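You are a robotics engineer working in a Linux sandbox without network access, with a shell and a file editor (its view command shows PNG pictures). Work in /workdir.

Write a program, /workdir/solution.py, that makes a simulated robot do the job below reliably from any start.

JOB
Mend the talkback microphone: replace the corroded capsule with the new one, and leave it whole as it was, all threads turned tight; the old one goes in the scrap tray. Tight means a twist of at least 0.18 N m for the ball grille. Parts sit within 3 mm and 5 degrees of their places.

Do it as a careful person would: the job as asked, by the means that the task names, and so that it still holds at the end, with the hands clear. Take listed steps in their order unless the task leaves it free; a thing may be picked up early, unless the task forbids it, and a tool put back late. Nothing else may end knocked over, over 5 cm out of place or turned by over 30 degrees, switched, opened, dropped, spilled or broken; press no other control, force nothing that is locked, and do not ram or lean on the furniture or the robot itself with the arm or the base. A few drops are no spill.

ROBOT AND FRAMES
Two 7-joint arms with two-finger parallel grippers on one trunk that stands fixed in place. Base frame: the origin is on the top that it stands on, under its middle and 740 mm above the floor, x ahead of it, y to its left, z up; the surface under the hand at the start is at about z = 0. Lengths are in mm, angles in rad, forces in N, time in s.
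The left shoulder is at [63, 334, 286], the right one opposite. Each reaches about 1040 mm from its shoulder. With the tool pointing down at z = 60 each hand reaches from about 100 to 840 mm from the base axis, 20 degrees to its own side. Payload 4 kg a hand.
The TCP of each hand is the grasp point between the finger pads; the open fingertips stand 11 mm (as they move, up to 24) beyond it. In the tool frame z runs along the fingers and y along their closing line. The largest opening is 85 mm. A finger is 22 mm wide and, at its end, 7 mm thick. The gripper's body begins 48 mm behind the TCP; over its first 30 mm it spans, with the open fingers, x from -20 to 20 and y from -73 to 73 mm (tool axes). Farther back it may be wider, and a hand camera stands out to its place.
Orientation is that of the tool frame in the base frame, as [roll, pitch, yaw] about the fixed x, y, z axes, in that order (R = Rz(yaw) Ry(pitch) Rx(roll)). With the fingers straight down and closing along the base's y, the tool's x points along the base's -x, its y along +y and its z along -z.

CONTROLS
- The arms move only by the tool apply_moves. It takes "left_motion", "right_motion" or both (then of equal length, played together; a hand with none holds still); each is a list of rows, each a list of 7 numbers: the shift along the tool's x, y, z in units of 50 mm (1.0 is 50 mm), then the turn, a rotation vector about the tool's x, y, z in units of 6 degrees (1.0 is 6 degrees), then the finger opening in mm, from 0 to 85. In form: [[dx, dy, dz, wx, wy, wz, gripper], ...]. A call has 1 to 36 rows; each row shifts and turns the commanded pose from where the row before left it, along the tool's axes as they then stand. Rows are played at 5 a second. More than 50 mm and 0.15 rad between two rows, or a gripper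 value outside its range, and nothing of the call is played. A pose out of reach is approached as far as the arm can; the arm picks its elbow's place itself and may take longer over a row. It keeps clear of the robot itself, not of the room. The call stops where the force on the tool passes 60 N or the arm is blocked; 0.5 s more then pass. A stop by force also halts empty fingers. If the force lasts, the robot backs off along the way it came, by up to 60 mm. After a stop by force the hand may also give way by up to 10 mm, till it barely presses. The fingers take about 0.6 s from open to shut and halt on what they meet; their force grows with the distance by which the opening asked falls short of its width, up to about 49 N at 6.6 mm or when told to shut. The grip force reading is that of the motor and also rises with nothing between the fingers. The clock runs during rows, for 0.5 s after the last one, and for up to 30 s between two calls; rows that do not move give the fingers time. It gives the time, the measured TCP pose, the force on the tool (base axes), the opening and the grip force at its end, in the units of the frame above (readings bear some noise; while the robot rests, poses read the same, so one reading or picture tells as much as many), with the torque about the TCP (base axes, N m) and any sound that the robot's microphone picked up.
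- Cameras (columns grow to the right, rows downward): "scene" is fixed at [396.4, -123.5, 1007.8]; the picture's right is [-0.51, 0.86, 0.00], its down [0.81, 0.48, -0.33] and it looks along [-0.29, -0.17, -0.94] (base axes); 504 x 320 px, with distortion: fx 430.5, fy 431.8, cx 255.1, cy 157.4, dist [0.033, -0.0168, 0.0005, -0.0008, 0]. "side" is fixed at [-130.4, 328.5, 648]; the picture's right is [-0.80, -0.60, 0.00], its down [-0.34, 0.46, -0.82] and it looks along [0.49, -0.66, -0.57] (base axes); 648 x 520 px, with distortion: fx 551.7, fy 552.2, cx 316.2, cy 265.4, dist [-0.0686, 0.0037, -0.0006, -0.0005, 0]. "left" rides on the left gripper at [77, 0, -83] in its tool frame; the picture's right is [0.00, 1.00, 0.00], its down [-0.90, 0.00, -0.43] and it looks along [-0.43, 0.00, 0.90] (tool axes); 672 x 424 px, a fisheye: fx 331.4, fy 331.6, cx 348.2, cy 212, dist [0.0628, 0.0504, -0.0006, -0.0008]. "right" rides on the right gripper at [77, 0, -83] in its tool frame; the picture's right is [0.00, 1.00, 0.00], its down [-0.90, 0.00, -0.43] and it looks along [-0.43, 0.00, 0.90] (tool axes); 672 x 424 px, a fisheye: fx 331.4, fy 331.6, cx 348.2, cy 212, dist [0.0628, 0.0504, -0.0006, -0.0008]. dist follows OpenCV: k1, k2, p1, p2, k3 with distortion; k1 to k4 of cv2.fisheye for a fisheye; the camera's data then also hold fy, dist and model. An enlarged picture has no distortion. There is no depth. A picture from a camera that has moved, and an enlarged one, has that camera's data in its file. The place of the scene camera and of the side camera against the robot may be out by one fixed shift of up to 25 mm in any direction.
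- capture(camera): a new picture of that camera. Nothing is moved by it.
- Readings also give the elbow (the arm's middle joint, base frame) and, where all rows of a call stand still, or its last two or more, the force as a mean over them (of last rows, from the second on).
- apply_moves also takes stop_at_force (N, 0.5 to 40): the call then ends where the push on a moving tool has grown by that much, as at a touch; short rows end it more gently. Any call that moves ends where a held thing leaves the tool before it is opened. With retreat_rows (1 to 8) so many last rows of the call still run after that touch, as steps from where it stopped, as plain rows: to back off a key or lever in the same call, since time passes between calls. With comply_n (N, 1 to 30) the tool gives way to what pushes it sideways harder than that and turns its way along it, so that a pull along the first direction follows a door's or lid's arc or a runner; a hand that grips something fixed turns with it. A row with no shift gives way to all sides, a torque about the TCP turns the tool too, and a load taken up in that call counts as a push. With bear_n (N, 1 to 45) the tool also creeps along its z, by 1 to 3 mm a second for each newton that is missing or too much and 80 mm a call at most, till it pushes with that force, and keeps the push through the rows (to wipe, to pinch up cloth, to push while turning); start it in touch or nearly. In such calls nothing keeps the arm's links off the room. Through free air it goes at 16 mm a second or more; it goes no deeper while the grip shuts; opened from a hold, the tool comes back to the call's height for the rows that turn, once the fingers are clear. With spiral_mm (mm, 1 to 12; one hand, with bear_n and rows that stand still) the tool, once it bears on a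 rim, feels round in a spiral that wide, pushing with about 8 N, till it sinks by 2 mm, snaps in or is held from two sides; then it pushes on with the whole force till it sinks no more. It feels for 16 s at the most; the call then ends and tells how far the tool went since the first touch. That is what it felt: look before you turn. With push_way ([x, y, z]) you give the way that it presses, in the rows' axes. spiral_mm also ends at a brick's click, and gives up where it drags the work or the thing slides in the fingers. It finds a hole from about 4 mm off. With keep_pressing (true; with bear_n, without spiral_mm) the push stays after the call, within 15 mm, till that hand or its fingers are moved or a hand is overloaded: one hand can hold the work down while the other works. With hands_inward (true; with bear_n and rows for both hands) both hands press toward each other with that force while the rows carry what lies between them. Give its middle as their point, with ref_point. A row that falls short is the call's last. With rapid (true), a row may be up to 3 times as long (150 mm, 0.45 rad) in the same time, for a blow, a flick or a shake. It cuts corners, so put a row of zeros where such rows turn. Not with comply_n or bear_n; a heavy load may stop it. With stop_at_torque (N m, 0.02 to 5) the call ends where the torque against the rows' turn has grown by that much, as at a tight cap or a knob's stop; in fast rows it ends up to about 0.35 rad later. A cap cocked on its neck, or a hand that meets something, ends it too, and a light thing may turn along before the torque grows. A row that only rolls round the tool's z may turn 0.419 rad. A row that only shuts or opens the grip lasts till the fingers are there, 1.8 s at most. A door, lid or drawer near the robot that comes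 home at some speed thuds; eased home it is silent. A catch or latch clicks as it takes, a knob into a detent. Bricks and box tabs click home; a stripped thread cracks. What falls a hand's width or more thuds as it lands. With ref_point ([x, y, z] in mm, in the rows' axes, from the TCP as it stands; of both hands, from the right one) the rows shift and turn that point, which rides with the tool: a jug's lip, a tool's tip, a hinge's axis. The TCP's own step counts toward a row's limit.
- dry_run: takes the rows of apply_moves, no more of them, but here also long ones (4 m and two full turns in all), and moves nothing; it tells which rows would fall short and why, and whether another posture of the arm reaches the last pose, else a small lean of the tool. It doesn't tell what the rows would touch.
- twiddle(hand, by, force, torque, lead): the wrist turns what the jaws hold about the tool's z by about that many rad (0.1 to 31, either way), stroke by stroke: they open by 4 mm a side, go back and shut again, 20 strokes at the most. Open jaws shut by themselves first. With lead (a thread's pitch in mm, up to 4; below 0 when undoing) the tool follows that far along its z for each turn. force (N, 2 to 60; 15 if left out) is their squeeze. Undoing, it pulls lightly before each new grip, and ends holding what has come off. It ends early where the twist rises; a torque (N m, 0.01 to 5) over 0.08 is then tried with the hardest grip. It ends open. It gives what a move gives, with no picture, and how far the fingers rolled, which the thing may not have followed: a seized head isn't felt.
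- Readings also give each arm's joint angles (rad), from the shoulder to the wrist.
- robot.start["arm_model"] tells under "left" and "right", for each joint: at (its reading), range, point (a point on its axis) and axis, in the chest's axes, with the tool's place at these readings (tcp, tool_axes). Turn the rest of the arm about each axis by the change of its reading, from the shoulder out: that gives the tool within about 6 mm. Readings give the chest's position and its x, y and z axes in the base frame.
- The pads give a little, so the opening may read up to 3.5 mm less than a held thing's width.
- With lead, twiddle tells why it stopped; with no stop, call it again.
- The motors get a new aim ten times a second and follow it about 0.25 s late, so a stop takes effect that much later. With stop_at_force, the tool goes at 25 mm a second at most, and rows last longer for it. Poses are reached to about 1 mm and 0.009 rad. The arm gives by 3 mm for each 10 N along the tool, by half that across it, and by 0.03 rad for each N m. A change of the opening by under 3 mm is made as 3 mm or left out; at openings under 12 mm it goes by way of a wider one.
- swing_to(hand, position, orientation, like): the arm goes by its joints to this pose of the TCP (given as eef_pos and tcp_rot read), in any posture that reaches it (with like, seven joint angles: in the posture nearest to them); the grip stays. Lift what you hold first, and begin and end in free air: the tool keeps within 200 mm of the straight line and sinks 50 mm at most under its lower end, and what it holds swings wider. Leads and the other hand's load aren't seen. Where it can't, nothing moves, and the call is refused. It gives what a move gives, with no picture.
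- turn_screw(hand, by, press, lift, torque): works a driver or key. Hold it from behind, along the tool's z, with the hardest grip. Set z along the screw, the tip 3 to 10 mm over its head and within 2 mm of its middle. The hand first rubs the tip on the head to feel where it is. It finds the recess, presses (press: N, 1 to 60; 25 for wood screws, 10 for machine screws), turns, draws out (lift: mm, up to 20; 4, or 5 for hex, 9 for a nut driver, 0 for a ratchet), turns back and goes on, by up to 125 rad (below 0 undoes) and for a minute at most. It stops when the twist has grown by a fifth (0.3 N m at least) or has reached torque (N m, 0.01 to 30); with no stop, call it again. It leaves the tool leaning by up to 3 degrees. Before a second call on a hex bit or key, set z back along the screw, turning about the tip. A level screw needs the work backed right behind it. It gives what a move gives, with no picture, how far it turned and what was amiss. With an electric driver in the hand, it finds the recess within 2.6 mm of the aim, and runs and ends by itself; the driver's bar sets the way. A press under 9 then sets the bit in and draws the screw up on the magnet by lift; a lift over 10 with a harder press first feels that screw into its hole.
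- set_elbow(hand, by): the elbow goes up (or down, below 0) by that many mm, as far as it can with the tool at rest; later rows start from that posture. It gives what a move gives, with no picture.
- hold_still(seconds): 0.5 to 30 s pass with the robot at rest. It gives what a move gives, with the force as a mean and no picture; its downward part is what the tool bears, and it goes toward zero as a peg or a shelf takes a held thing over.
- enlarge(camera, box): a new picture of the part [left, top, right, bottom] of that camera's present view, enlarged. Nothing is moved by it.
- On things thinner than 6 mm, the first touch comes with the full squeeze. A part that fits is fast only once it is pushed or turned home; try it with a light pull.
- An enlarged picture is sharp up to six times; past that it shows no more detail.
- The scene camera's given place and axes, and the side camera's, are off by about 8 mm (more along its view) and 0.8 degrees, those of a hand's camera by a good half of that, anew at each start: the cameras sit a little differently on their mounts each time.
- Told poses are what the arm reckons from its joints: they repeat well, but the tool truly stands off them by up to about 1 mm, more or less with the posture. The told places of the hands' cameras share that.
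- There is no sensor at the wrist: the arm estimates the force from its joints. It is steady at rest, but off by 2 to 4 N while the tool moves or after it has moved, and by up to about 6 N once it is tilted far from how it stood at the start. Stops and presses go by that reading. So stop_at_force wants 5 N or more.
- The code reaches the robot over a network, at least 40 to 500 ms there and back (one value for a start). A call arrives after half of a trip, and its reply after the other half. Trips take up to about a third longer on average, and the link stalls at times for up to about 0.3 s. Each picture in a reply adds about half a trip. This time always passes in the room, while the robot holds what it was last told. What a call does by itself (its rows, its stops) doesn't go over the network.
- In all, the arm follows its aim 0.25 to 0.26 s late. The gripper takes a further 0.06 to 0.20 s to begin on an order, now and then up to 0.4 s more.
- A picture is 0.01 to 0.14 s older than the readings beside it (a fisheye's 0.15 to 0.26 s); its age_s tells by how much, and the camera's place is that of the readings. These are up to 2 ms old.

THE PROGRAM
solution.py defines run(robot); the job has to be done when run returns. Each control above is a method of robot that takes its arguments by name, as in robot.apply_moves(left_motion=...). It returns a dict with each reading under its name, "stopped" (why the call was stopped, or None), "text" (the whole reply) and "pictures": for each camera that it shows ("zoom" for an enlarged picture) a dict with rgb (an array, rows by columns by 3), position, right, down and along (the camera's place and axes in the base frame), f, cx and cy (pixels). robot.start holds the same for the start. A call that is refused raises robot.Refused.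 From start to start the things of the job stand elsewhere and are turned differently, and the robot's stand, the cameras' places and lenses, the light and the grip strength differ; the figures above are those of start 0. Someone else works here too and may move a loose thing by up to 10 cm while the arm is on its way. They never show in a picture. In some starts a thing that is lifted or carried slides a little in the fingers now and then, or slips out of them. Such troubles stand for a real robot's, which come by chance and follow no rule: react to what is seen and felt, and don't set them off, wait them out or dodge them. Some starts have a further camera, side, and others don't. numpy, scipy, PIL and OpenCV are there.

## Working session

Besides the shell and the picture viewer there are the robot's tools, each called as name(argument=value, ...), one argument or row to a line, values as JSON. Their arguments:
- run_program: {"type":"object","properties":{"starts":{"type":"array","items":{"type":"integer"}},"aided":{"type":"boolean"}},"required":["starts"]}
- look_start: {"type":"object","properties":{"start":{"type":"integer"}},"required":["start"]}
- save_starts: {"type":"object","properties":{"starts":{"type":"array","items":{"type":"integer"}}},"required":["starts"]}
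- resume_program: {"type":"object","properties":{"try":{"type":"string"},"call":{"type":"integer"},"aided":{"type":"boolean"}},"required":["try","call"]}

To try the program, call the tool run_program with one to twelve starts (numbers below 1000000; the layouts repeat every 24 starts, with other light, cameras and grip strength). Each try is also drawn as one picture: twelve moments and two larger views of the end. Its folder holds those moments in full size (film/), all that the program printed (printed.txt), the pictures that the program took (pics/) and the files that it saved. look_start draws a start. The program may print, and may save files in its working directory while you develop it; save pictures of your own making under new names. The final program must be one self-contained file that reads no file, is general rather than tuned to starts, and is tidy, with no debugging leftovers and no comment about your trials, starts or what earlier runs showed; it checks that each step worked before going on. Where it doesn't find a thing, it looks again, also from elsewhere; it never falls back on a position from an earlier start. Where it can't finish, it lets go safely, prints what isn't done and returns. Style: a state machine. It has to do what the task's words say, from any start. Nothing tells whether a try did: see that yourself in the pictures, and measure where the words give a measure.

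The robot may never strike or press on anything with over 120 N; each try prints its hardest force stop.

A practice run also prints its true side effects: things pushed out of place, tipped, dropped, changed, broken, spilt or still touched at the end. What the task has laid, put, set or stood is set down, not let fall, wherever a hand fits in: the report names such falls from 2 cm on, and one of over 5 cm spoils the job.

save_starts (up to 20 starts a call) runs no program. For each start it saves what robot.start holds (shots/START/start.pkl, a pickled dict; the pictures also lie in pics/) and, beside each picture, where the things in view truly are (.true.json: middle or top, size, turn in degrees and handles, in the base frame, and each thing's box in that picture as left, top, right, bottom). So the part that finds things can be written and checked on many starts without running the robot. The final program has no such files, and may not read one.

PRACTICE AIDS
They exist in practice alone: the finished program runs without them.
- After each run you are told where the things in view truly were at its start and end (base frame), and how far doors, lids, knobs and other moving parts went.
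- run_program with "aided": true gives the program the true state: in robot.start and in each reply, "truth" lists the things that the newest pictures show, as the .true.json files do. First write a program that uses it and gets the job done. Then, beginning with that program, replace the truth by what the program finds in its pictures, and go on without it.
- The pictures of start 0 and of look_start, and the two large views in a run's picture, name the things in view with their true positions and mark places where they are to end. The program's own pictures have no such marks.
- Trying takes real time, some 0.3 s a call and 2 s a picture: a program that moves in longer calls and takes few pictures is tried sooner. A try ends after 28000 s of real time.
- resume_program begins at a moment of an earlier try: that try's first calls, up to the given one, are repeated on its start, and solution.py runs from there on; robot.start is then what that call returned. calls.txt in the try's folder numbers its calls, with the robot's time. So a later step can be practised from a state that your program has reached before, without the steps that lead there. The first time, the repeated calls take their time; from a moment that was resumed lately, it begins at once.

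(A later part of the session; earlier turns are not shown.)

```bash
cd /workdir && cat src/14_shapes.py src/20_kin.py
```

```text
# ---------------------------------------------------------------- the outlines of the things
# Each takes many guesses, one to a row, and the view in which they are to be drawn.

def base_outline(guess, view):
    """x, y of the microphone."""
    return ring(at_height(guess, BASE_H), UP, BASE_R, view.eye, TEAL)


def tray_outline(guess, view):
    """x, y, yaw."""
    middle, parts = at_height(guess, 0), []
    for quarter in range(4):
        out = heading(guess[:, 2] + quarter * math.pi / 2)
        wall = middle + out * (TRAY_SIZE[quarter % 2] / 2 - TRAY_WALL)
        hidden = ((view.eye - wall) * out).sum(1, keepdims=True) < 0
        top, half = hidden * TRAY_SIZE[2] * UP, np.cross(UP, out) * TRAY_SIZE[1 - quarter % 2] / 2
        parts.append(segment(wall + top - half, wall + top + half, middle + top, view.eye, RED, 8))
    return parts


def leaflet_outline(guess, view):
    """x, y of the middle of its lower edge, and the way in which it leans."""
    foot, back = at_height(guess, 0), heading(guess[:, 2])
    half = np.cross(UP, back) * LEAFLET_W / 2
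    rise = (UP + back * math.tan(LEAFLET_LEAN)) * LEAFLET_H / 3
    lines = ((foot - half, foot + half, 24), (foot - half, foot - half + rise, 6),
             (foot + half, foot + half + rise, 6))
    return [segment(start, end, foot + rise, view.eye, GREY, count) for start, end, count in lines]


def blob_outline(radius, tint):
    """x, y of anything roundish that rests on the bench."""
    return lambda guess, view: ball(at_height(guess, radius), radius, view.eye, tint)


def grille_outline(guess, view):
    """x, y, z of the middle of its ball."""
    return ball(guess[:, :3], BALL_R, view.eye, MESH)


def socket_outline(guess, view):
    """x, y, z of its mouth."""
    return ring(guess, UP, SOCKET_R, view.eye, DARK)


def capsule_outline(tint, plain):
    """x, y, z of its middle; yaw and tilt of its axis. A plain one has the tint all over."""
    def outline(guess, view):
        axis = heading(guess[:, 3], guess[:, 4])
        face, shoulder, tip = (guess[:, :3] + (depth - CAPSULE_H / 2) * axis
                               for depth in (FACE_OVER_RIM, BODY_H, CAPSULE_H))
        stub = barrel(shoulder, tip, STUB_R, view.eye, DARK, 6)
        body = barrel(face, shoulder, CAPSULE_R, view.eye, tint, 10, plain)
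        return body + stub[:2] + stub[3:]
    return outline


def face_outline(origin=np.zeros(3), axes=np.eye(3)):
    """x, y, z of the new capsule's face; yaw and tilt of its axis; all in the given frame."""
    def outline(guess, view):
        face, axis = origin + guess[:, :3] @ axes.T, heading(guess[:, 3], guess[:, 4]) @ axes.T
        return (ring(face, axis, FACE_R, view.eye, -GOLD)
                + ring(face + FACE_OVER_RIM * axis, axis, RIM_R, view.eye, -DARK))
    return outline


def mount_outline(guess, view):
    """x, y of the whole microphone; how far its ball seems aside; the camera mount's error."""
    eye = view.eye + guess[:, 4:7] @ view.axes
    back = view.axes.T @ Rotation.from_rotvec(-guess[:, 7:]).as_matrix() @ view.axes
    parts = (ring(at_height(guess, BASE_H), UP, BASE_R, eye[0], TEAL)
             + ball(at_height(guess[:, :2] + guess[:, 2:4], BALL_Z), BALL_R, eye[0], MESH))
    return [(view.eye + (points - eye[:, None]) @ back, normals @ back, tints)
            for points, normals, tints in parts]


# ---------------------------------------------------------------- arms and the space round them


def finger_reach(opening):
    """How far the fingertips stand beyond the TCP at this opening."""
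    return math.sqrt(57.5 ** 2 - (opening / 2 - 5.7) ** 2) - 33.0


def hand_balls(opening):
    """The hand, as balls (x, y, z, radius) in the tool frame."""
    y, tip = opening / 2, finger_reach(opening)
    finger = [(8, y + 3.5, tip - 3.5, 4), (0, y + 3.5, tip - 3.5, 4), (7, y + 5, tip - 12, 6),
              (5, y + 7, tip - 23, 8), (5, y + 9, tip - 35, 10), (8, y + 19, tip - 50, 13),
              (8, (y + 72) / 2, tip / 2 - 60, 13), (8, 54, -74, 13), (0, 24, -68, 21)]
    balls = {(sx * x, sy * y, z, r) for x, y, z, r in finger for sx in (-1, 1) for sy in (-1, 1)}
    rest = [(0, 0, -95, 40), (0, 0, -130, 42), (0, 0, -170, 47), (0, 0, -215, 47), (0, 0, -260, 50),
            (55, 0, -98, 16), (84, 0, -97, 27), (58, 24, -160, 28), (58, -24, -160, 28)]
    return np.array(sorted(balls) + rest, float)


def spun(balls):
    """The balls that cover a hand at any roll."""
    return np.concatenate([np.column_stack([balls[:, :3] @ rot, balls[:, 3]])
                           for rot in turn(UP, YAWS[::3])])


class Kinematics:
    """Forward and inverse kinematics of one arm, for many postures at once."""

    def __init__(self, model, chest):
        axes, points = unit(np.array(model["axis"], float)), np.array(model["point"]) + chest
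        rot, shift = np.eye(3), np.zeros(3)
        self.axes, self.points = np.zeros((7, 3)), np.zeros((7, 3))
        for i in range(7):
            self.axes[i], self.points[i] = rot @ axes[i], rot @ points[i] + shift
            back = turn(axes[i], -model["at"][i])
            shift, rot = shift + rot @ (points[i] - back @ points[i]), rot @ back
        self.tcp = rot @ (np.array(model["tcp"]) + chest) + shift
        self.tool = Rotation.from_matrix(rot @ np.array(model["tool_axes"]).T).as_matrix()
        self.low, self.high = np.array(model["range"], float).T
        self.shoulder = at_height(self.points[0], self.points[1, 2])
        self.column = pillar(self.shoulder, 52, self.shoulder[2] + 50)
        self.upper, self.fore, self.hand = np.diff([*self.points[1::2, 2], self.tcp[2]])

    def forward(self, q):
        """Joint points, joint axes, TCP and tool axes for postures q (n by 7)."""
        rot, shift = np.broadcast_to(np.eye(3), (len(q), 3, 3)), np.zeros((len(q), 3))
        points, axes = [], []
        for i in range(7):
            points.append(rot @ self.points[i] + shift)
            axes.append(rot @ self.axes[i])
            rot = rot @ turn(self.axes[i], q[:, i])
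            shift = points[-1] - rot @ self.points[i]
        return np.stack(points, 1), np.stack(axes, 1), rot @ self.tcp + shift, rot @ self.tool

    def follow(self, q, pos, rot, steps=5):
        """The postures nearest to q that reach the poses, and whether they do."""
        for step in range(steps + 1):
            points, axes, tcp, tool = self.forward(q)
            twist = Rotation.from_matrix(rot @ tool.transpose(0, 2, 1)).as_rotvec()
            error = np.concatenate([(pos - tcp) / 300, twist], 1)
            if step == steps:
                return q, np.abs(error).max(1) < 3e-3
            jac = np.concatenate([np.cross(axes, tcp[:, None] - points) / 300, axes], 2)
            gram = jac.transpose(0, 2, 1) @ jac + 1e-3 * np.eye(6)
            q = q + np.clip((jac @ np.linalg.solve(gram, error[..., None]))[..., 0], -0.4, 0.4)

    def postures(self, pos, rot):
        """Postures for many poses: the index of the pose, the posture, the elbow's swivel."""
        swivels = np.radians(np.arange(-100, 101, 20))
        line = pos - self.hand * rot[:, :, 2] - self.shoulder
        span = np.linalg.norm(line, axis=1)
        bend = (span ** 2 - self.upper ** 2 - self.fore ** 2) / (2 * self.upper * self.fore)
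        index = np.repeat(np.flatnonzero(np.abs(bend) < 0.99), len(swivels))
        swivel = np.resize(swivels, len(index))
        line, span, bend = line[index], span[index, None], np.arccos(bend[index])
        along = line / span
        side = unit(np.cross(UP, along) + [1e-9, 0, 0])
        out = np.cos(swivel)[:, None] * np.cross(along, side) + np.sin(swivel)[:, None] * side
        run = (self.upper ** 2 - self.fore ** 2 + span ** 2) / (2 * span)
        upper = unit(run * along + np.sqrt(self.upper ** 2 - run ** 2) * out)
        hinge = unit(np.cross(upper, line))
        elbow = np.stack([np.cross(hinge, upper), hinge, upper], 2)
        wrist = (elbow @ turn(np.eye(3)[1], bend)).transpose(0, 2, 1) @ rot[index] @ self.tool.T

        def euler(m, sign):
            return np.stack([np.arctan2(sign * m[:, 1, 2], sign * m[:, 0, 2]),
                             sign * np.arccos(np.clip(m[:, 2, 2], -1, 1)),
                             np.arctan2(sign * m[:, 2, 1], -sign * m[:, 2, 0])], 1)

        q = np.concatenate([np.column_stack([euler(elbow, a), bend, euler(wrist, b)])
                            for a in (1, -1) for b in (1, -1)]) * np.sign(self.axes.sum(1))
        keep = self.slack(q) > 0.05
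        return np.tile(index, 4)[keep], q[keep], np.tile(swivel, 4)[keep]

    def slack(self, q):
        """The least distance of any joint from the end of its range."""
        return np.minimum(q - self.low, self.high - q).min(-1)

    def balls(self, q, hand):
        """Middles (n by k by 3) and radii of the balls that cover the arm and the hand."""
        points, _, tcp, tool = self.forward(q)
        shoulder, elbow, wrist = points[:, 1], points[:, 3], points[:, 5]
        links = [shoulder + (elbow - shoulder) * t for t in (0.25, 0.45, 0.65, 0.83, 1.0)]
        links += [elbow + (wrist - elbow) * t for t in (0.2, 0.4, 0.6, 0.8, 1.0)]
        radii = [60, 52, 52, 62, 72, 60, 48, 44, 52, 58]
        middles = np.concatenate([np.stack(links, 1), place_balls(hand, tcp, tool)], 1)
        return middles, np.concatenate([radii, hand[:, 3]])


def place_balls(hand, pos, rot):
    return pos[:, None] + hand[:, :3] @ rot.transpose(0, 2, 1)


def pillar(middle, radius, top):
    """An obstacle is a function from points to their distance from it. This one is upright."""
    def distance(p):
        side = np.hypot(p[..., 0] - middle[0], p[..., 1] - middle[1]) - radius
        return np.maximum(side, p[..., 2] - top)
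    return distance


def block(middle, yaw, size, hollow=False):
    def distance(p):
        local = np.abs((p - at_height(middle, 0)) @ turn(UP, yaw))
        side = (local[..., :2] - np.array(size[:2]) / 2).max(-1)
        return np.maximum(np.abs(side + 2) - 4 if hollow else side, p[..., 2] - size[2])
    return distance


def rod(start, end, radius):
    start, line = np.array(start, float), np.subtract(end, start)

    def distance(p):
        share = np.clip(((p - start) * line).sum(-1) / (line * line).sum(-1), 0, 1)
        return np.linalg.norm(p - start - share[..., None] * line, axis=-1) - radius
    return distance


def beads(balls):
    def distance(p):
        return (cdist(p.reshape(-1, 3), balls[:, :3]) - balls[:, 3]).min(-1).reshape(p.shape[:-1])
    return distance


def leaflet_and_beyond(place):
    """The leaning leaflet (x, y, yaw of its lower edge) and the workbench behind it."""
    def distance(p):
        x, y, z = np.moveaxis((p - at_height(place, 0)) @ turn(UP, place[2]), -1, 0)
        face = z * math.sin(LEAFLET_LEAN) - x * math.cos(LEAFLET_LEAN)
        sheet = np.maximum(np.maximum(face, np.abs(y) - LEAFLET_W / 2), z - LEAFLET_H)
        bench = np.maximum(LEAFLET_D - 25 - x, z - 190)
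        return np.minimum(np.minimum(sheet, bench), np.maximum(LEAFLET_D + 110 - x, z - 620))
    return distance


def bench_top(p):
    return p[..., 2]


def unexplored(p):
    """Where anything may stand before the bench has been looked at."""
    x, z = p[..., 0], p[..., 2]
    return np.min([z - 200, np.maximum(280 - x, z - 300), np.maximum(610 - x, z - 600)], axis=0)


TRUNK = [pillar((0, 0), 55, 100), block((-18, 0), 0, (195, 56, 130)),
         rod((-17, 0, 120), (-190, 0, 800), 30)]


def clearance(middles, radii, obstacles):
    """The least gap between each set of balls and the obstacles."""
    return np.min([(obstacle(middles) - radii).min(-1) for obstacle in obstacles], axis=0)


def find_path(start, goal, free, low, high, rng):
    """A short chain of postures between two, found by growing two trees toward each other."""
    def passable(a, b):
        return free(np.linspace(a, b, 3 + int(np.abs(a - b).max() / 0.03))).all()

    def grow(tree, target):
        """Extend the tree toward the target as far as the way is free."""
        near = min(tree, key=lambda chain: np.abs(chain[-1] - target).sum())
        steps = np.linspace(near[-1], target, 3 + int(np.abs(near[-1] - target).max() / 0.03))
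        count = np.argmin(np.append(free(steps), False))
        if count < len(steps):
            count -= 2
        if count > 2:
            tree.append(near + [steps[count - 1]])
        return tree[-1], count == len(steps)

    if passable(start, goal):
        return [start, goal]
    trees = [[[start]], [[goal]]]
    for attempt in range(300):
        mine, other = trees[attempt % 2], trees[1 - attempt % 2]
        middle = start + (goal - start) * rng.random()
        chain, _ = grow(mine, np.clip(middle + rng.normal(0, 0.3 + attempt / 200, 7), low, high))
        rest, joined = grow(other, chain[-1])
        if joined:
            path = (chain + rest[-2::-1])[::1 - 2 * (attempt % 2)]
            for _ in range(40):
                if len(path) > 2:
                    i, j = sorted(rng.choice(len(path) - 1, 2, replace=False))
                    a, b = (path[k] + (path[k + 1] - path[k]) * rng.random() for k in (i, j))
                    if passable(a, b):
                        path = path[:i + 1] + [a, b] + path[j + 1:]
            short = [start]
            while len(path) > 1:
                last = next((k for k in range(len(path) - 1, 1, -1)
                             if passable(path[0], path[k])), 1)
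                path = path[last:]
                short.append(path[0])
            return short
    return None
```

```bash
cd /workdir && cat src/25_things.py src/30_arm.py
```

```text
# ---------------------------------------------------------------- the loose parts and the bench

class Part:
    """A part that gets carried. Its axis runs from the top (dome, face) to the foot."""

    def __init__(self, name):
        self.name = name
        self.pose = None  # x, y, z of its middle, yaw and tilt of its axis; None while unknown
        self.end_on = False  # whether the fingers are to close along its axis

    @property
    def middle(self):
        return self.pose[:3]

    @property
    def axis(self):
        return heading(*self.pose[3:])

    @property
    def standing(self):
        return abs(self.axis[2]) > 0.7

    @property
    def width(self):
        return self.LENGTH if self.end_on else self.WIDTH

    @property
    def opening(self):
        return self.width + self.PLAY

    def put(self, middle, axis):
        self.pose = np.array([*middle, math.atan2(axis[1], axis[0]), math.asin(unit(axis)[2])])

    def balls(self, middle, axis):
        return np.array([[*(middle + along * axis), radius] for along, radius in self.SHAPE])

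    def nearby(self, span):
        """Guesses for the part as it lies, shifted by a little."""
        return grid(*square(self.pose, span, 1.5), *self.pose[2:, None])

    def measure(self, views, guesses):
        """Take the pose that fits the views best, if it fits well enough."""
        pose, score = fit(views, self.outline, guesses, 2.0, self.SPREAD, 2)
        self.pose = pose if score > self.LEAST_SCORE else None
        return self.pose is not None

    def grasps(self, pitches):
        """Tool poses that grip it, with the fingertips just clear of what it rests on."""
        yaws = YAWS if self.standing else self.pose[3] + np.radians([0, 180]) + self.end_on * math.pi / 2
        yaw, pitch, roll = grid(yaws, np.radians(pitches), np.radians((0, -10, 10))).T
        rot = Rotation.from_euler("ZYX", np.column_stack([yaw, -pitch, roll])).as_matrix() @ DOWN
        reach = finger_reach(self.width)
        tips = grid((-11, 11), (-self.width / 2 - 9, self.width / 2 + 9), [reach])
        lowest = self.middle[2] - self.rest(self.axis) + 1.5 - (tips @ rot[:, 2].T).min(0)
        point = self.middle + self.GRIP_OFF * (UP if self.standing else -self.axis) * (not self.end_on)
        back = np.maximum((point[2] - lowest) / rot[:, 2, 2], self.DEPTH)
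        keep = back < reach - 4
        pos = point - back[:, None] * rot[:, :, 2]
        return pos[keep], rot[keep], (pitch ** 2 + 4 * np.abs(roll))[keep]


class Capsule(Part):
    WIDTH, LENGTH, PLAY, DEPTH, GRIP_OFF, SIZE = 22.5, CAPSULE_H, 17.0, 8.0, 6.0, 13.0
    SHAPE = ((-6, 12.5), (2, 12), (10, 6.5))
    SPREAD, LEAST_SCORE = (5, 5, 0.01, 0.2, 0.001), 0.42

    def __init__(self, name, tint, plain):
        super().__init__(name)
        self.outline, self.blob_tint = capsule_outline(tint, plain), 0.3 * tint + 0.4 * MESH

    @staticmethod
    def rest(axis):
        """The height of its middle over what it rests on."""
        return CAPSULE_H / 2 if abs(axis[2]) > 0.7 else CAPSULE_R

    @staticmethod
    def guesses(xs, ys, floors):
        return np.concatenate([
            grid(xs, ys, floors + CAPSULE_R, YAWS, [0]),
            grid(xs, ys, floors + CAPSULE_H / 2, [0], [-math.pi / 2, math.pi / 2])])


class Grille(Part):
    WIDTH, PLAY, DEPTH, GRIP_OFF, SIZE = 52.0, 23.0, 6.0, 0.0, 26.0
    SHAPE = ((0, 27), (9, 20))
    SPREAD, LEAST_SCORE = (5, 5, 2, 0.001, 0.001), 0.42
    outline, blob_tint = staticmethod(grille_outline), 0.5 * GREY + 0.4 * MESH

    @staticmethod
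    def rest(axis):
        return BALL_ABOVE_FOOT

    @staticmethod
    def guesses(xs, ys, floors):
        return grid(xs, ys, floors + BALL_ABOVE_FOOT, [0], [-math.pi / 2])


@dataclass
class Hold:
    """A part in the fingers: its middle and axis in the tool frame."""
    part: Part
    middle: np.ndarray
    axis: np.ndarray

    @classmethod
    def of(cls, part, pos, rot):
        """The hold that a grip at this pose gives; the fingers centre the part between them."""
        axis = part.axis @ rot * ([0, 1, 0] if part.end_on else [1, 0, 1]) + 0.0
        return cls(part, (part.middle - pos) @ rot * [1, 0, 1], unit(axis))

    def orientation(self, upright=False):
        """The tool's orientation with the part upright, or else resting as it best can."""
        pitch = math.atan2(self.axis[0], self.axis[2])
        if not upright:
            pitch -= round(pitch / (math.pi / 2)) * math.pi / 2
        return DOWN @ turn(np.eye(3)[1], -pitch)


class Bench:
    """What is known of the things on the bench."""

    def __init__(self):
        self.mic = self.tray = self.leaflet = None
        self.grille = Grille("ball grille")
        self.old = Capsule("corroded capsule", RUST, plain=True)
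        self.new = Capsule("new capsule", GOLD, plain=False)
        self.mic_top = self.grille.balls(BALL_Z * UP, -UP)
        self.views = []

    @staticmethod
    def area(step):
        return np.arange(20, 480, step), np.arange(-760, 760, step)

    def search(self, outline, guesses, reach, spread):
        """The best fit in any one of the wide views, if it is good enough."""
        place, score = max((fit([view], outline, guesses, reach, spread, 3) for view in self.views),
                           key=lambda result: result[1])
        return place if score > 0.55 else None

    def find_mic(self):
        place = self.search(base_outline, grid(*self.area(8)), 6, 10)
        require(place is not None, "the microphone is not in sight")
        self.mic = at_height(place, 0)

    def find_leaflet(self):
        guesses = grid(*self.area(12), np.radians(np.arange(-40, 41, 4)))
        self.leaflet = self.search(leaflet_outline, guesses, 9, [10, 20, 0.1])
        require(self.leaflet is not None, "the leaflet is not in sight")

    def update(self, views):
        """Take in new wide views, and where they show the tray."""
        self.views = views
        tray = self.search(tray_outline, grid(*self.area(12), YAWS[:12]), 9, [10, 10, 0.3])
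        self.tray = self.tray if tray is None else tray
        require(self.tray is not None, "the scrap tray is not in sight")

    def in_tray(self, point):
        return block(self.tray, self.tray[2], TRAY_SIZE)(at_height(point, -50)) < -3

    def floors(self, point):
        """The heights at which a thing may rest here."""
        if apart(point, self.mic) < BOSS_R:
            return np.array([BOSS_Z])
        return np.array([TRAY_FLOOR] if self.in_tray(point) else [0.0, CLUTTER_H])

    def sightings(self, part):
        """Where the wide views may show the part, the likeliest place first."""
        found, blob = [], blob_outline(part.SIZE, part.blob_tint)
        places = grid(*self.area(4))
        places = places[leaflet_and_beyond(self.leaflet)(at_height(places, part.SIZE)) > 0]
        for view in self.views:
            for near in peaks([view], blob, places, 7, 20):
                guesses = part.guesses(*square(near, 12, 3), self.floors(near)[:1])
                scores = agreement([view], part.outline, guesses, 2.5)
                found.append((scores.max(), guesses[scores.argmax(), :3]))
        return [place for _, place in sorted(found, key=lambda sighting: -sighting[0])]

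    def clutter(self, known):
        """Whatever no view shows as bare wood, apart from the known things, as a low obstacle."""
        cell = 2.0
        xs, ys = self.area(cell)
        cells = at_height(grid(xs, ys), CLUTTER_H / 2).reshape(len(xs), len(ys), 3)
        unknown = np.min([thing(cells) for thing in known], axis=0) > 5
        bare = ~unknown
        for view in self.views:
            shades = view.sample(cells)[..., :3] @ [[1, 0, 0], [-1, 1, 1], [0, -1, 0]]
            usual = np.nanmedian(shades[unknown & (apart(cells, view.eye) < 300)], axis=0)
            bare |= (np.abs(shades - usual) < [0.14, 0.22, 1.2]).all(-1)
        bare = cv2.morphologyEx(np.uint8(bare), cv2.MORPH_CLOSE, np.ones((3, 3)))
        bare = cv2.morphologyEx(bare, cv2.MORPH_OPEN, np.ones((7, 7)))
        outside, inside = (cv2.distanceTransform(mask, cv2.DIST_L2, 5) for mask in (bare, 1 - bare))
        gaps = cell * (outside - inside)

        def distance(p):
            where = [(p[..., 0] - xs[0]) / cell, (p[..., 1] - ys[0]) / cell]
            return np.maximum(map_coordinates(gaps, where, order=1), p[..., 2] - CLUTTER_H)
        return distance

    def obstacles(self, target=None):
        """All that a hand has to keep clear of, but for the part or the "mic" that it goes for."""
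        things = [leaflet_and_beyond(self.leaflet), pillar(self.mic, BASE_R + 2, BASE_H + 3),
                  pillar(self.mic, 21, BOSS_Z - 8)]
        if target != "mic":
            things += [pillar(self.mic, BOSS_R, BOSS_Z),
                       beads(self.mic_top + [*self.mic, 0])] if len(self.mic_top) else []
        known = [*things, block(self.tray, self.tray[2], TRAY_SIZE)]
        for part in (self.grille, self.old, self.new):
            if part.pose is not None and part.middle[2] < BOSS_Z:
                balls = part.balls(part.middle, part.axis) + [0, 0, 0, 3]
                known.append(beads(np.column_stack([at_height(balls, CLUTTER_H / 2), balls[:, 3]])))
                things += [] if part is target else [beads(balls)]
        tray = block(self.tray, self.tray[2], TRAY_SIZE, hollow=True)
        return [*things, tray, self.clutter(known)]

    def free_spots(self, columns):
        """Bare places on which to set a part down, and how poor a choice each is."""
        spots = at_height(grid(*self.area(20)), 0)
        room = np.min([thing(spots - 90 * UP) for thing in self.obstacles()], axis=0)
        cramped = np.min([thing(spots + 100 * UP) for thing in [*columns, *TRUNK]], axis=0)
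        cost = (150 / np.clip(room, 1, 80) + 300 / np.clip(cramped, 1, 150)
                + apart(spots, self.mic) / 200)
        chosen = []
        for _ in range(20):
            chosen.append(np.argmin(cost + 99 * (apart(spots[:, None], spots[chosen]) < 25).any(1)))
        return spots[chosen], cost[chosen]


# ---------------------------------------------------------------- one arm

@dataclass
class Approach:
    """A way to a pose: the posture to swing to, from which the tool goes straight."""
    score: float
    arm: "Arm"
    index: int
    posture: np.ndarray
    start: np.ndarray
    pos: np.ndarray
    rot: np.ndarray


def ranked(ways):
    return sorted(ways, key=lambda way: way.score)


class Arm:
    """One arm: its readings, its camera, its straight moves and its planned swings."""

    def __init__(self, robot, name, readings):
        self.robot, self.name, self.readings = robot, name, readings
        self.kin = Kinematics(robot.start["arm_model"][name], np.array(readings["chest position"]))
        self.side = np.sign(self.kin.shoulder[1])
        self.lens = robot.start["pictures"][name]
        self.lens_pose = self.pos, self.rot
        self.mount, self.lean = np.zeros(6), np.zeros(3)
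        self.opening = min(self.width, OPEN)
        self.hold = self.other = self.way_out = None
        self.parked = self.calibrated = False
        self.sounds = ""
        self.rng = np.random.default_rng(0)

    def read(self, key):
        return np.array(self.readings[f"{self.name}_{key}"], float)

    @property
    def pos(self):
        return self.read("eef_pos")

    @property
    def rot(self):
        return Rotation.from_euler("xyz", self.read("tcp_rot")).as_matrix()

    @property
    def posture(self):
        return self.read("joint angles")

    @property
    def wrist(self):
        """The roll of the hand about its own axis, from the middle of its range."""
        return self.posture[6] * np.sign(self.kin.axes[6, 2])

    @property
    def width(self):
        return float(self.read("gripper_width"))

    def call(self, control, **arguments):
        reply = getattr(self.robot, control)(**arguments)
        self.readings.update(reply)
        self.sounds += str(reply.get("heard", ""))
        require(self.hold is None or self.holding(), f"the {self.name} hand has lost its load")
        return reply

    def holding(self):
        return self.hold is not None and self.width > self.hold.part.WIDTH / 2

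    # The camera.

    def look(self):
        self.call("hold_still", seconds=0.5)
        return View(self.call("capture", camera=self.name)["pictures"][self.name], self.mount)

    def zoom(self, point, size):
        """An enlarged view of so many mm round a point."""
        self.call("hold_still", seconds=0.5)
        lens, (pos, rot) = View(self.lens, self.mount), self.lens_pose
        seen = pos + rot @ (self.rot.T @ (point - self.pos))
        half = max(28, size / 2 * self.lens["f"] / np.linalg.norm(seen - lens.eye))
        middle, limit = np.array(lens.project(seen)), self.lens["rgb"].shape[1::-1]
        box = np.clip([middle - half, middle + half], 0, limit).astype(int)
        if np.diff(box, axis=0).min() < 20:
            return self.look()
        reply = self.call("enlarge", camera=self.name, box=box.ravel().tolist())
        return View(reply["pictures"]["zoom"], self.mount)

    # Straight moves.

    def play(self, rows, **guards):
        """Play rows of shifts (mm) and turns (rad); give the reason if they were stopped."""
        rows = [[*map(float, row), self.opening] for row in rows / np.repeat([ROW_SHIFT, ROW_TURN], 3)]
        for first in range(0, len(rows), 36):
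            motion = {f"{self.name}_motion": rows[first:first + 36]}
            stopped = self.call("apply_moves", **motion, **guards)["stopped"]
            if stopped:
                return stopped
        return None

    def line(self, shift, twist=np.zeros(3), step=30.0):
        """The rows for a shift in base axes and a turn in tool axes."""
        count = max(1, math.ceil(np.linalg.norm(shift) / step), math.ceil(np.linalg.norm(twist) / 0.12))
        axes = self.rot @ Rotation.from_rotvec(np.outer(range(count), twist / count)).as_matrix()
        return np.column_stack([shift @ axes, np.tile(twist, (count, 1))]) / count

    def glide(self, pos, rot=None, step=30.0, **guards):
        twist = Rotation.from_matrix(np.eye(3) if rot is None else self.rot.T @ rot).as_rotvec()
        stopped = self.play(self.line(pos - self.pos, twist, step), **guards)
        require(not stopped, f"the {self.name} arm was stopped: {stopped}")

    def creep(self, pos, rot=None):
        """Go slowly into a tight place, and stop at anything in the way."""
        self.glide(pos, rot, step=5, stop_at_force=12)

    def settle(self, pos, rot=None):
        """Make up for what a move fell short by."""
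        for _ in range(3):
            self.glide(pos, rot)
            if np.linalg.norm(pos - self.pos) < 0.35:
                break

    def lift(self, by, step=20.0):
        self.glide(self.pos + by * UP, step=step)

    def roll(self, wrist):
        count = max(1, math.ceil(abs(wrist - self.wrist) / 0.3))
        self.play(np.tile([0, 0, 0, 0, 0, (wrist - self.wrist) / count], (count, 1)))

    def screw(self, angle):
        """Turn about the tool's axis, following the thread; give the twist against the turn."""
        count = math.ceil(abs(angle) / 0.3)
        self.play(np.tile([0, 0, THREAD_PITCH / math.tau, 0, 0, 1], (count, 1)) * angle / count)
        return self.read("torque")[2] * np.sign(angle)

    def touch_down(self, reach):
        """Sink slowly until something is felt; tell whether it was."""
        return bool(self.play(self.line(-reach * UP, step=1.2), stop_at_force=6))

    def nudge(self, up):
        """Ask for a small step up or down; give the upward force on the hand after it."""
        self.play(np.vstack([self.line(up * UP, step=1.0), np.zeros((2, 6))]))
        return self.read("mean force")[2]

    def grip(self, opening):
        self.opening = opening
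        self.play(np.zeros((2, 6)))
        return self.width

    def clasp(self, part):
        """Shut the fingers, and check by their width that they have the part."""
        require(abs(self.grip(SHUT) - part.width) < 3, f"the fingers missed the {part.name}")

    def take(self, part):
        self.hold, part.pose = Hold.of(part, self.pos, self.rot), None

    def release(self):
        hold, self.hold = self.hold, None
        hold.part.put(self.pos + self.rot @ hold.middle, self.rot @ hold.axis)
        self.grip(hold.part.opening)

    def withdraw(self):
        """Go back to where the last straight approach began."""
        way_out, self.way_out = self.way_out, None
        if way_out is not None:
            self.glide(way_out, step=15)

    # Planned swings.

    def hand(self, opening=None):
        balls = hand_balls(self.width if opening is None else opening)
        if self.hold is None:
            return balls
        return np.concatenate([balls, self.hold.part.balls(self.hold.middle, self.hold.axis)])

    def body(self):
        """This arm as an obstacle for the other one."""
        middles, radii = self.kin.balls(self.posture[None], self.hand())
        return beads(np.column_stack([middles[0], radii])[radii > 7])

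    def gaps(self, postures, hand, obstacles):
        """How far each posture stays from the obstacles, the trunk and the arm itself."""
        middles, radii = self.kin.balls(postures, hand)
        points = self.kin.forward(postures)[0]
        own = [self.kin.column, rod(points[:, 1:2], points[:, 3:4], 50)]
        fixed = [*obstacles, *TRUNK, self.other.kin.column, bench_top]
        return np.minimum(clearance(middles, radii, fixed), clearance(middles[:, 9:], radii[9:], own))

    def approaches(self, start, pos, rot, obstacles, hand, cost=0.0):
        """Rank the ways of going straight from the starts to the poses, the best first."""
        start, pos = np.broadcast_arrays(start, pos + np.zeros((len(rot), 3)))
        stations = [pos + (start - pos) * share for share in (0, 0.15, 0.4, 0.7, 1)]
        room = np.min([clearance(place_balls(hand, p, rot), hand[:, 3], [*obstacles, *TRUNK])
                       for p in stations], axis=0)
        cost = cost + 12 / (2 + np.clip(room, 0, 30))
        roomy = np.flatnonzero(room > 0)
        roomy = roomy[np.argsort(cost[roomy])[:400]]
        index, q, swivel = self.kin.postures(pos[roomy], rot[roomy])
        index = roomy[index]
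        score = cost[index] + 0.5 * swivel ** 2 + 0.15 * np.abs(q - self.posture).sum(1)
        best = np.argsort(score + 0.3 / self.kin.slack(q))[:1500]
        index, q, score = index[best], q[best], score[best]
        slack, gap = np.full(len(q), 0.5), np.full(len(q), 40.0)
        for station in stations[::2] if len(q) else []:
            q, reached = self.kin.follow(q, station[index], rot[index])
            slack = np.minimum(slack, self.kin.slack(q) * reached)
            gap = np.minimum(gap, self.gaps(q, hand[hand[:, 2] < -65], obstacles))
        good = np.flatnonzero((slack > 0.06) & (gap > 8))
        score = score[good] + 0.15 / slack[good] + 15 / gap[good]
        return [Approach(s, self, index[k], q[k], start[index[k]], pos[index[k]], rot[index[k]])
                for s, k in sorted(zip(score, good))]

    def travel(self, way, obstacles):
        """Swing to the start of an approach along a free path; tell whether it got there."""
        hand, obstacles = self.hand(), [*obstacles, self.other.body()]
        ends, self.way_out = np.array([self.posture, way.posture]), None
        end_gaps = self.gaps(ends, hand, obstacles)
        if end_gaps[1] < 0:
            return False

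        def free(postures):
            away = np.abs(postures[:, None] - ends).max(-1)
            needed = np.minimum((end_gaps - 3 + 60 * away).min(1), 25)
            return self.gaps(postures, hand, obstacles) > needed

        path = find_path(*ends, free, self.kin.low + 0.05, self.kin.high - 0.05, self.rng) or []
        for a, b in zip(path, path[1:]):
            stops = np.linspace(a, b, 1 + math.ceil(np.abs(a - b).max() / 1.2))[1:]
            for q, pos, rot in zip(stops, *self.kin.forward(stops)[2:]):
                angles = Rotation.from_matrix(rot).as_euler("xyz")
                try:
                    stopped = self.call("swing_to", hand=self.name, position=pos.tolist(),
                                        orientation=angles.tolist(), like=q.tolist())["stopped"]
                except self.robot.Refused:
                    return False
                self.parked = False
                require(not stopped, f"the {self.name} arm was stopped on its way: {stopped}")
        self.way_out = way.start if path else None
        return bool(path)
```

```bash
cd /workdir && sed -n 1,420p src/50_job.py
```

```text
# ---------------------------------------------------------------- the job

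class State(Enum):
    SURVEY = auto()
    CALIBRATE = auto()
    INSPECT = auto()
    UNSCREW = auto()
    PUT_ASIDE = auto()
    PULL = auto()
    FETCH_OLD = auto()
    SCRAP = auto()
    FETCH_NEW = auto()
    INSERT = auto()
    PRESS = auto()
    FETCH_GRILLE = auto()
    TURN_OVER = auto()
    COVER = auto()
    TIGHTEN = auto()
    RECOVER = auto()
    GIVE_UP = auto()
    FINISH = auto()


class Workplace:
    """Both arms at the bench, and the moves that several steps of the job share."""

    def __init__(self, robot):
        readings = dict(robot.start)
        self.arms = [Arm(robot, name, readings) for name in HANDS]
        self.arms[0].other, self.arms[1].other = self.arms[::-1]
        self.arm = self.arms[0]  # the one at work
        self.bench = Bench()

    def ways(self, arms, start, pos, rot, cost=0.0, target=None, hand=None):
        """The free approaches of these arms, the best first; the arm at work is preferred."""
        obstacles = self.bench.obstacles(target)
        return ranked(way for arm in arms for way in arm.approaches(
            start, pos, rot, obstacles, arm.hand() if hand is None else hand,
            cost + 1.5 * (arm is not self.arm)))

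    def go(self, ways, opening=None, alone=True):
        """Take the first approach that can be swung to; alone, the other arm is parked first."""
        obstacles = self.bench.obstacles()
        for way in ways[:10]:
            if alone:
                self.park(way.arm.other)
            if opening not in (None, way.arm.opening):
                way.arm.grip(opening)
            if way.arm.travel(way, obstacles):
                self.arm = way.arm if alone else self.arm
                return way
        raise Trouble("no free way leads there")

    def park(self, arm):
        if not arm.parked:
            place = np.array([130, 680 * arm.side, 430])
            self.go(self.ways([arm], place, place, turn(UP, YAWS) @ DOWN), alone=False)
            arm.parked = True

    def over_mic(self, arms, high, low):
        """Hover over the microphone, with room to come down and to roll the open hand."""
        mic = self.bench.mic
        ways = self.ways(arms, mic + high * UP, mic + low * UP, turn(UP, YAWS) @ DOWN,
                         target="mic", hand=spun(hand_balls(OPEN)))
        return self.go(ways, OPEN).arm

    def onto_mic(self, arm, hold, height, lift):
        """Approaches that bring the held part down upright, its middle to this height."""
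        rot = turn(UP, YAWS) @ hold.orientation(upright=True)
        pos = self.bench.mic + height * UP - rot @ hold.middle
        return self.ways([arm], pos + lift * UP, pos, rot, target="mic",
                         hand=hand_balls(hold.part.opening))

    def see_base(self, views):
        """Set the microphone's place right by its base; tell whether that is still there."""
        guesses = grid(*square(self.bench.mic, 12, 2))
        place, score = fit(views, base_outline, guesses, 2.0, 5)
        if score > 0.35:
            self.bench.mic = at_height(place + self.arm.lean, 0)
        return score > 0.35

    def lookouts(self, point, height):
        """Hover over a place twice, with the camera on two sides of it; yield the arm there."""
        yaw, ahead, aside = grid(YAWS, (0, -70), (0, -90, 90)).T
        rot, offsets = turn(UP, yaw) @ DOWN, np.column_stack([ahead, aside, 0 * yaw])
        pos = at_height(point, height) + (rot @ offsets[..., None])[..., 0]
        cost = np.linalg.norm(offsets, axis=1) / 60
        for _ in range(2):
            way = self.go(self.ways(self.arms, pos, pos, rot, cost, hand=hand_balls(OPEN)), OPEN)
            yield way.arm
            cost = cost + 2 * np.maximum(rot[:, :, 0] @ way.rot[:, 0], -0.6)

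    def study(self, part, near):
        """Measure the part from two sides, if it lies near this place."""
        close, wide, span = [], [], 24
        part.pose = None
        for arm in self.lookouts(near, 250):
            wide.append(arm.look())
            close.append(arm.zoom(near, 2 * (span + part.SIZE) + 25))
            self.bench.update(wide)
            guesses = part.guesses(*square(near, span, 2), self.bench.floors(near))
            if not part.measure(close, guesses):
                return False
            near, span = part.middle, 8
        return True

    def locate(self, part):
        """Find the part: where it was, where the last views suggest, then all over the bench."""
        if part.pose is not None and self.study(part, part.middle):
            return
        tried = np.zeros((0, 3))
        for aside in (None, 0, 250, -250, 500, -500):
            if aside is not None:
                place = np.array([200, self.bench.mic[1] + aside])
                self.bench.update([arm.look() for arm in self.lookouts(place, 380)])
            fresh = [near for near in self.bench.sightings(part) if (apart(tried, near) > 25).all()]
            for near in fresh[:2]:
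                if (apart(tried, near) > 25).all() and self.study(part, near):
                    return
                tried = np.vstack([tried, near])
        raise Trouble(f"the {part.name} is not in sight")

    def confirm(self, part):
        """Check from the hand, as it closes in, that the part is still in its place."""
        view = self.arm.zoom(part.middle, 2 * part.SIZE + 45)
        require(part.measure([view], part.nearby(6)), f"the {part.name} is no longer in its place")

    def grasps(self, part, pitches, end_on=False):
        part.end_on = end_on
        pos, rot, cost = part.grasps(pitches)
        return self.ways(self.arms, pos - 80 * rot[:, :, 2], pos, rot, cost, part,
                         hand_balls(part.opening))

    def any_grasps(self, capsule):
        """Grasps across the capsule or, where those are cramped, by its two ends."""
        pitches = (-50, -55) if capsule is self.bench.new and capsule.axis[2] > 0.7 else range(-40, 41, 10)
        choices = [(self.grasps(capsule, pitches, end_on), end_on)
                   for end_on in [False, True][:2 - capsule.standing]]
        ways, capsule.end_on = min(choices, key=lambda c: c[0][0].score + 2 * c[1] if c[0] else math.inf)
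        return ways

    def pick_up(self, part, ways):
        way, expected = self.go(ways, part.opening), part.middle
        self.confirm(part)
        shift = at_height(part.middle - expected, 0)
        self.arm.glide(way.start + shift, way.rot)
        self.arm.creep(way.pos + shift, way.rot)
        self.confirm(part)
        self.arm.clasp(part)
        self.arm.take(part)
        self.arm.withdraw()

    def set_down(self, way):
        """Lower the held part until it rests, and only then let go."""
        self.arm.creep(way.pos + 18 * UP)
        require(self.arm.touch_down(30), "the part came to rest on nothing")
        self.arm.release()
        self.arm.withdraw()

    def feel_in(self, aim, depth):
        """Lower the held part into its seat, whose rim it meets at the aim; else try round it."""
        arm = self.arm
        arm.creep(aim + 8 * UP)
        for offset in [np.zeros(3), *heading(YAWS[::4]), *2 * heading(YAWS[1::2])]:
            arm.settle(aim + offset + 4 * UP)
            require(arm.touch_down(depth + 10), "the part met no seat")
            sunk = aim[2] - arm.pos[2]
            if sunk > depth / 2:
                return
            require(sunk > -3, "the part met something above its seat")
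            arm.lift(sunk + 4)
        raise Trouble("the part does not go into its seat")


class Job(Workplace):
    """The state machine. Each state has the method of its name, which gives the next state."""

    GOALS = {State.SCRAP: "the corroded capsule is not in the scrap tray",
             State.PRESS: "the new capsule is not seated",
             State.TIGHTEN: "the ball grille is not screwed tight over the new capsule"}

    def __init__(self, robot):
        super().__init__(robot)
        self.done, self.visits, self.failures = set(), Counter(), Counter()
        self.failed = None
        self.to_turn = 0.0  # how far the grille is known to run free on its thread

    def run(self):
        state = State.SURVEY
        while state is not None:
            self.visits[state] += 1
            try:
                state = getattr(self, state.name.lower())()
            except Trouble as trouble:
                print(f"{state.name}: {trouble}")
                self.failed = state
                self.failures[state] += 1
                state = State.RECOVER
            if state not in (None, State.GIVE_UP) and (
                    self.failures.total() > 12 or self.visits.total() > 100):
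                state = State.GIVE_UP

    def survey(self):
        """Find the fixed things roughly, from higher than anything on the bench."""
        lookouts = ((210, 200, 430), (220, 380, 420), (230, 130, 480))
        lookout = lookouts[self.failures[State.SURVEY] % len(lookouts)]
        for arm in self.arms:
            arm.lift(max(0, 350 - arm.pos[2]), 40)
        for arm in sorted(self.arms, key=lambda arm: -abs(arm.pos[1])):
            place = np.multiply(lookout, (1, arm.side, 1.0))
            ways = arm.approaches(place, place, DOWN[None], [unexplored], arm.hand())
            any(arm.travel(way, [unexplored]) for way in ways[:4])
        self.bench.update([arm.look() for arm in self.arms])
        self.bench.find_mic()
        self.bench.views.sort(key=lambda view: apart(view.eye, self.bench.mic))
        self.bench.find_leaflet()
        return State.CALIBRATE

    def calibrate(self):
        """Learn how each hand's camera sits, from three sides of the whole microphone."""
        bench = self.bench
        for arm in sorted(self.arms, key=lambda arm: apart(arm.kin.shoulder, bench.mic)):
            if arm.calibrated:
                continue
            self.over_mic([arm], 300, 210)
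            close, wide = [], []
            for wrist, height in ((-2.2, 300), (2.2, 260), (0, 210)):
                arm.roll(wrist)
                arm.glide(bench.mic + height * UP)
                wide.append(arm.look().picture)
                close.append(arm.zoom(bench.mic + 90 * UP, 185))
            arm.withdraw()
            spread = np.repeat([10, 0.5, 4, 0.005], [2, 2, 3, 3])
            found = refine(close, mount_outline, np.append(bench.mic[:2], np.zeros(8)), 20, spread)
            require(agreement(close, mount_outline, found[None], 0.8)[0] > 0.5,
                    "the views of the microphone do not agree")
            arm.lean, arm.mount, arm.calibrated = found[2:4], found[4:], True
            bench.mic = at_height(found[:2] + arm.lean, 0)
            bench.update([View(picture, arm.mount) for picture in wide])
            bench.leaflet = refine(bench.views, leaflet_outline, bench.leaflet, 14, [10, 20, 0.05])
        return State.INSPECT

    def inspect(self):
        """See where the microphone stands and what is on it, and choose the next step by that."""
        bench, grille = self.bench, self.bench.grille
        arm = self.over_mic(self.arms, 235, BALL_Z)
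        wide, bases, tops = [], [], []
        for wrist in np.copysign(1.5, arm.wrist) * np.array([1, -1]):
            arm.roll(wrist)
            arm.glide(bench.mic + 235 * UP)
            wide.append(arm.look())
            bases.append(arm.zoom(bench.mic + BASE_H * UP, 155))
            tops.append(arm.zoom(bench.mic + BALL_Z * UP, 85))
        bench.update(wide)
        if not self.see_base(bases):
            bench.find_mic()
            return State.INSPECT
        xs, ys = square(bench.mic, 6, 1.5)
        if grille.pose is None or grille.middle[2] > BOSS_Z:
            if grille.measure(tops, grille.guesses(xs, ys, BOSS_Z + np.arange(-10, 12, 2))):
                if State.PRESS not in self.done or grille.middle[2] > BALL_Z + THREAD_DEPTH + 2.5:
                    return State.UNSCREW
                if State.TIGHTEN in self.done and grille.middle[2] < BALL_Z + 1.2:
                    return State.FINISH
                return State.TIGHTEN
            self.locate(grille)
            return State.INSPECT
        empty = fit(tops, socket_outline, grid(xs, ys, [BOSS_Z]), 1.0, [5, 5, 0.01])[1] > 0.7
        bench.mic_top = bench.new.balls((FACE_Z - CAPSULE_H / 2) * UP, -UP)[3 * empty:]
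        if empty:
            self.done = (self.done | {State.PULL}) - {State.INSERT, State.PRESS}
        if State.PULL not in self.done:
            return State.PULL
        if State.SCRAP not in self.done and self.failures[State.FETCH_OLD] < 3:
            return State.FETCH_OLD
        if State.INSERT not in self.done:
            if not empty:
                bench.new.put(bench.mic + FACE_Z * UP, -UP)
            return State.FETCH_NEW
        return State.FETCH_GRILLE if State.PRESS in self.done else State.PRESS

    def strokes(self, wrist):
        """Grip the ball on the microphone again and again, each time from this roll."""
        arm, grille = self.arm, self.bench.grille
        place = grille.middle + grille.DEPTH * UP
        arm.roll(wrist)
        arm.glide(at_height(place, arm.pos[2]))
        arm.creep(place)
        self.confirm(grille)
        for stroke in range(8):
            arm.settle(place)
            arm.clasp(grille)
            yield stroke
            place = at_height(place, arm.pos[2])
            arm.grip(66)
            arm.roll(wrist)
        raise Trouble("the ball grille turns without end")

    def unscrew(self):
        """Undo the grille, bearing on it at first so that the base does not turn along."""
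        arm, grille = self.arm, self.bench.grille
        for stroke in self.strokes(2.6):
            press = 0 if stroke else 6
            arm.lift(-press, 1)
            arm.screw(-0.8)
            arm.lift(press, 1)
            arm.screw(-4.4)
            height = arm.pos[2]
            if arm.nudge(5) > -8 and arm.pos[2] > height + 2.5:
                break
            arm.nudge(-5)
        grille.put(arm.pos - grille.DEPTH * UP, -UP)
        arm.take(grille)
        arm.withdraw()
        return State.COVER if State.PRESS in self.done else State.PUT_ASIDE

    def put_aside(self):
        """Set the held part on a bare spot; the new capsule so that it can be taken to fit."""
        arm, part = self.arm, self.arm.hold.part
        spots, cost = self.bench.free_spots([one.kin.column for one in self.arms])
        rot = np.tile(turn(UP, YAWS[::2]) @ arm.hold.orientation(), (len(spots), 1, 1))
        axes = rot @ arm.hold.axis
        middles = np.repeat(spots, 12, 0) + part.rest(axes[0]) * UP
        pos = middles - rot @ arm.hold.middle
        hand = np.vstack([arm.hand(), hand_balls(part.opening)])
        ways = self.ways([arm], pos + 90 * UP, pos, rot, np.repeat(cost, 12), hand=hand)
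        if part is self.bench.new:
            for index in list(dict.fromkeys(way.index for way in ways))[:25]:
                part.put(middles[index], axes[index])
                if self.grasps_to_insert():
                    ways.sort(key=lambda way: way.index != index)
                    break
            part.pose, part.end_on = None, abs(arm.hold.axis[1]) > 0.5
        self.set_down(self.go(ways))
        return State.INSPECT

    def tug(self, most):
        """Pull upward a little at a time; tell whether the load came free before it lifted all."""
        arm = self.arm
        height, unloaded = arm.pos[2], arm.nudge(0)
        for step in range(1, 30):
            pull, rise = unloaded - arm.nudge(1), arm.pos[2] - height
            if rise > 3 and pull < 7:
                return True
            if rise > 2 and pull > 10 or pull > most:
                break
        arm.nudge(-step)
        return False

    def hold_base_down(self):
        """The other hand straddles the stem and presses on the base."""
        helper, mic, opening = self.arm.other, self.bench.mic, 70.0
        yaw, pitch = grid(YAWS, np.radians([35, 40, 45, 50, -60, -65, -70])).T
        rot = turn(UP, yaw) @ turn(np.eye(3)[1], -pitch) @ DOWN
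        tips = np.column_stack([11 * np.sign(pitch), 0 * yaw, 0 * yaw + finger_reach(opening)])
        pos = mic + (BASE_H + 8) * UP - (rot @ tips[..., None])[..., 0]
        obstacles = [*self.bench.obstacles("mic"), self.arm.body()]
        ways = helper.approaches(pos - 80 * rot[:, :, 2], pos, rot, obstacles, hand_balls(opening))
        way = self.go(ways, opening, alone=False)
        helper.creep(way.pos, way.rot)
        require(helper.touch_down(16), "the base is not where it was seen")
        unloaded = helper.nudge(1)
        require(any(helper.nudge(-1) > unloaded + 30 for _ in range(20)), "the base gives way")

    def pull(self):
        """Pull the corroded capsule off; if the microphone lifts with it, hold that down."""
        arm, old = self.arm, self.bench.old
        old.put(self.bench.mic + (FACE_Z - CAPSULE_H / 2) * UP, -UP)
        arm.grip(50)
        arm.creep(self.bench.mic + (FACE_Z + 1) * UP)
        arm.settle(self.bench.mic + (FACE_Z + 1) * UP)
        arm.clasp(old)
        hold, old.pose = Hold.of(old, arm.pos, arm.rot), None
        if not self.tug(20):
            self.hold_base_down()
            require(self.tug(48), "the corroded capsule does not come off")
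        arm.hold = hold
        arm.withdraw()
        arm.other.withdraw()
        return State.SCRAP

    def fetch_old(self):
        old = self.bench.old
        self.locate(old)
        if self.bench.in_tray(old.middle):
            self.done.add(State.SCRAP)
            return State.INSPECT
        self.pick_up(old, self.any_grasps(old))
        return State.SCRAP

    def scrap(self):
        """Set the corroded capsule down in the tray; FETCH_OLD then checks that it lies there."""
        arm, bench = self.arm, self.bench
        rot, lean = leaning(arm.hold.orientation(), (0, 12, 24))
        aim = at_height(bench.tray, TRAY_FLOOR + bench.old.rest(rot[0] @ arm.hold.axis))
        pos = aim - rot @ arm.hold.middle
        way = self.go(self.ways([arm], pos + 150 * UP, pos, rot, 6 * lean,
                                hand=hand_balls(bench.old.opening)))
        bench.update([arm.look()])
        if apart(aim, bench.tray) > 12:
            return State.SCRAP
        self.set_down(way)
        return State.FETCH_OLD

    def grasps_to_insert(self):
        """The good grasps of the new capsule with which it can go straight into the socket."""
        new, costs, ways = self.bench.new, {}, []
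        for way in self.grasps(new, (0, 10, 20, 30)):
            hold = Hold.of(new, way.pos, way.rot)
            tilt = round(math.degrees(math.acos(hold.axis[2])) / 10)
            if hold.axis[0] > 0.1 or tilt > 9:
                continue
            if (way.arm, tilt) not in costs:
                onward = self.onto_mic(way.arm, hold, FACE_Z - CAPSULE_H / 2, 45)
                costs[way.arm, tilt] = 0.3 * onward[0].score if onward else math.inf
            way.score += costs[way.arm, tilt]
            ways.append(way)
        return ranked(way for way in ways if way.score < 9)
```

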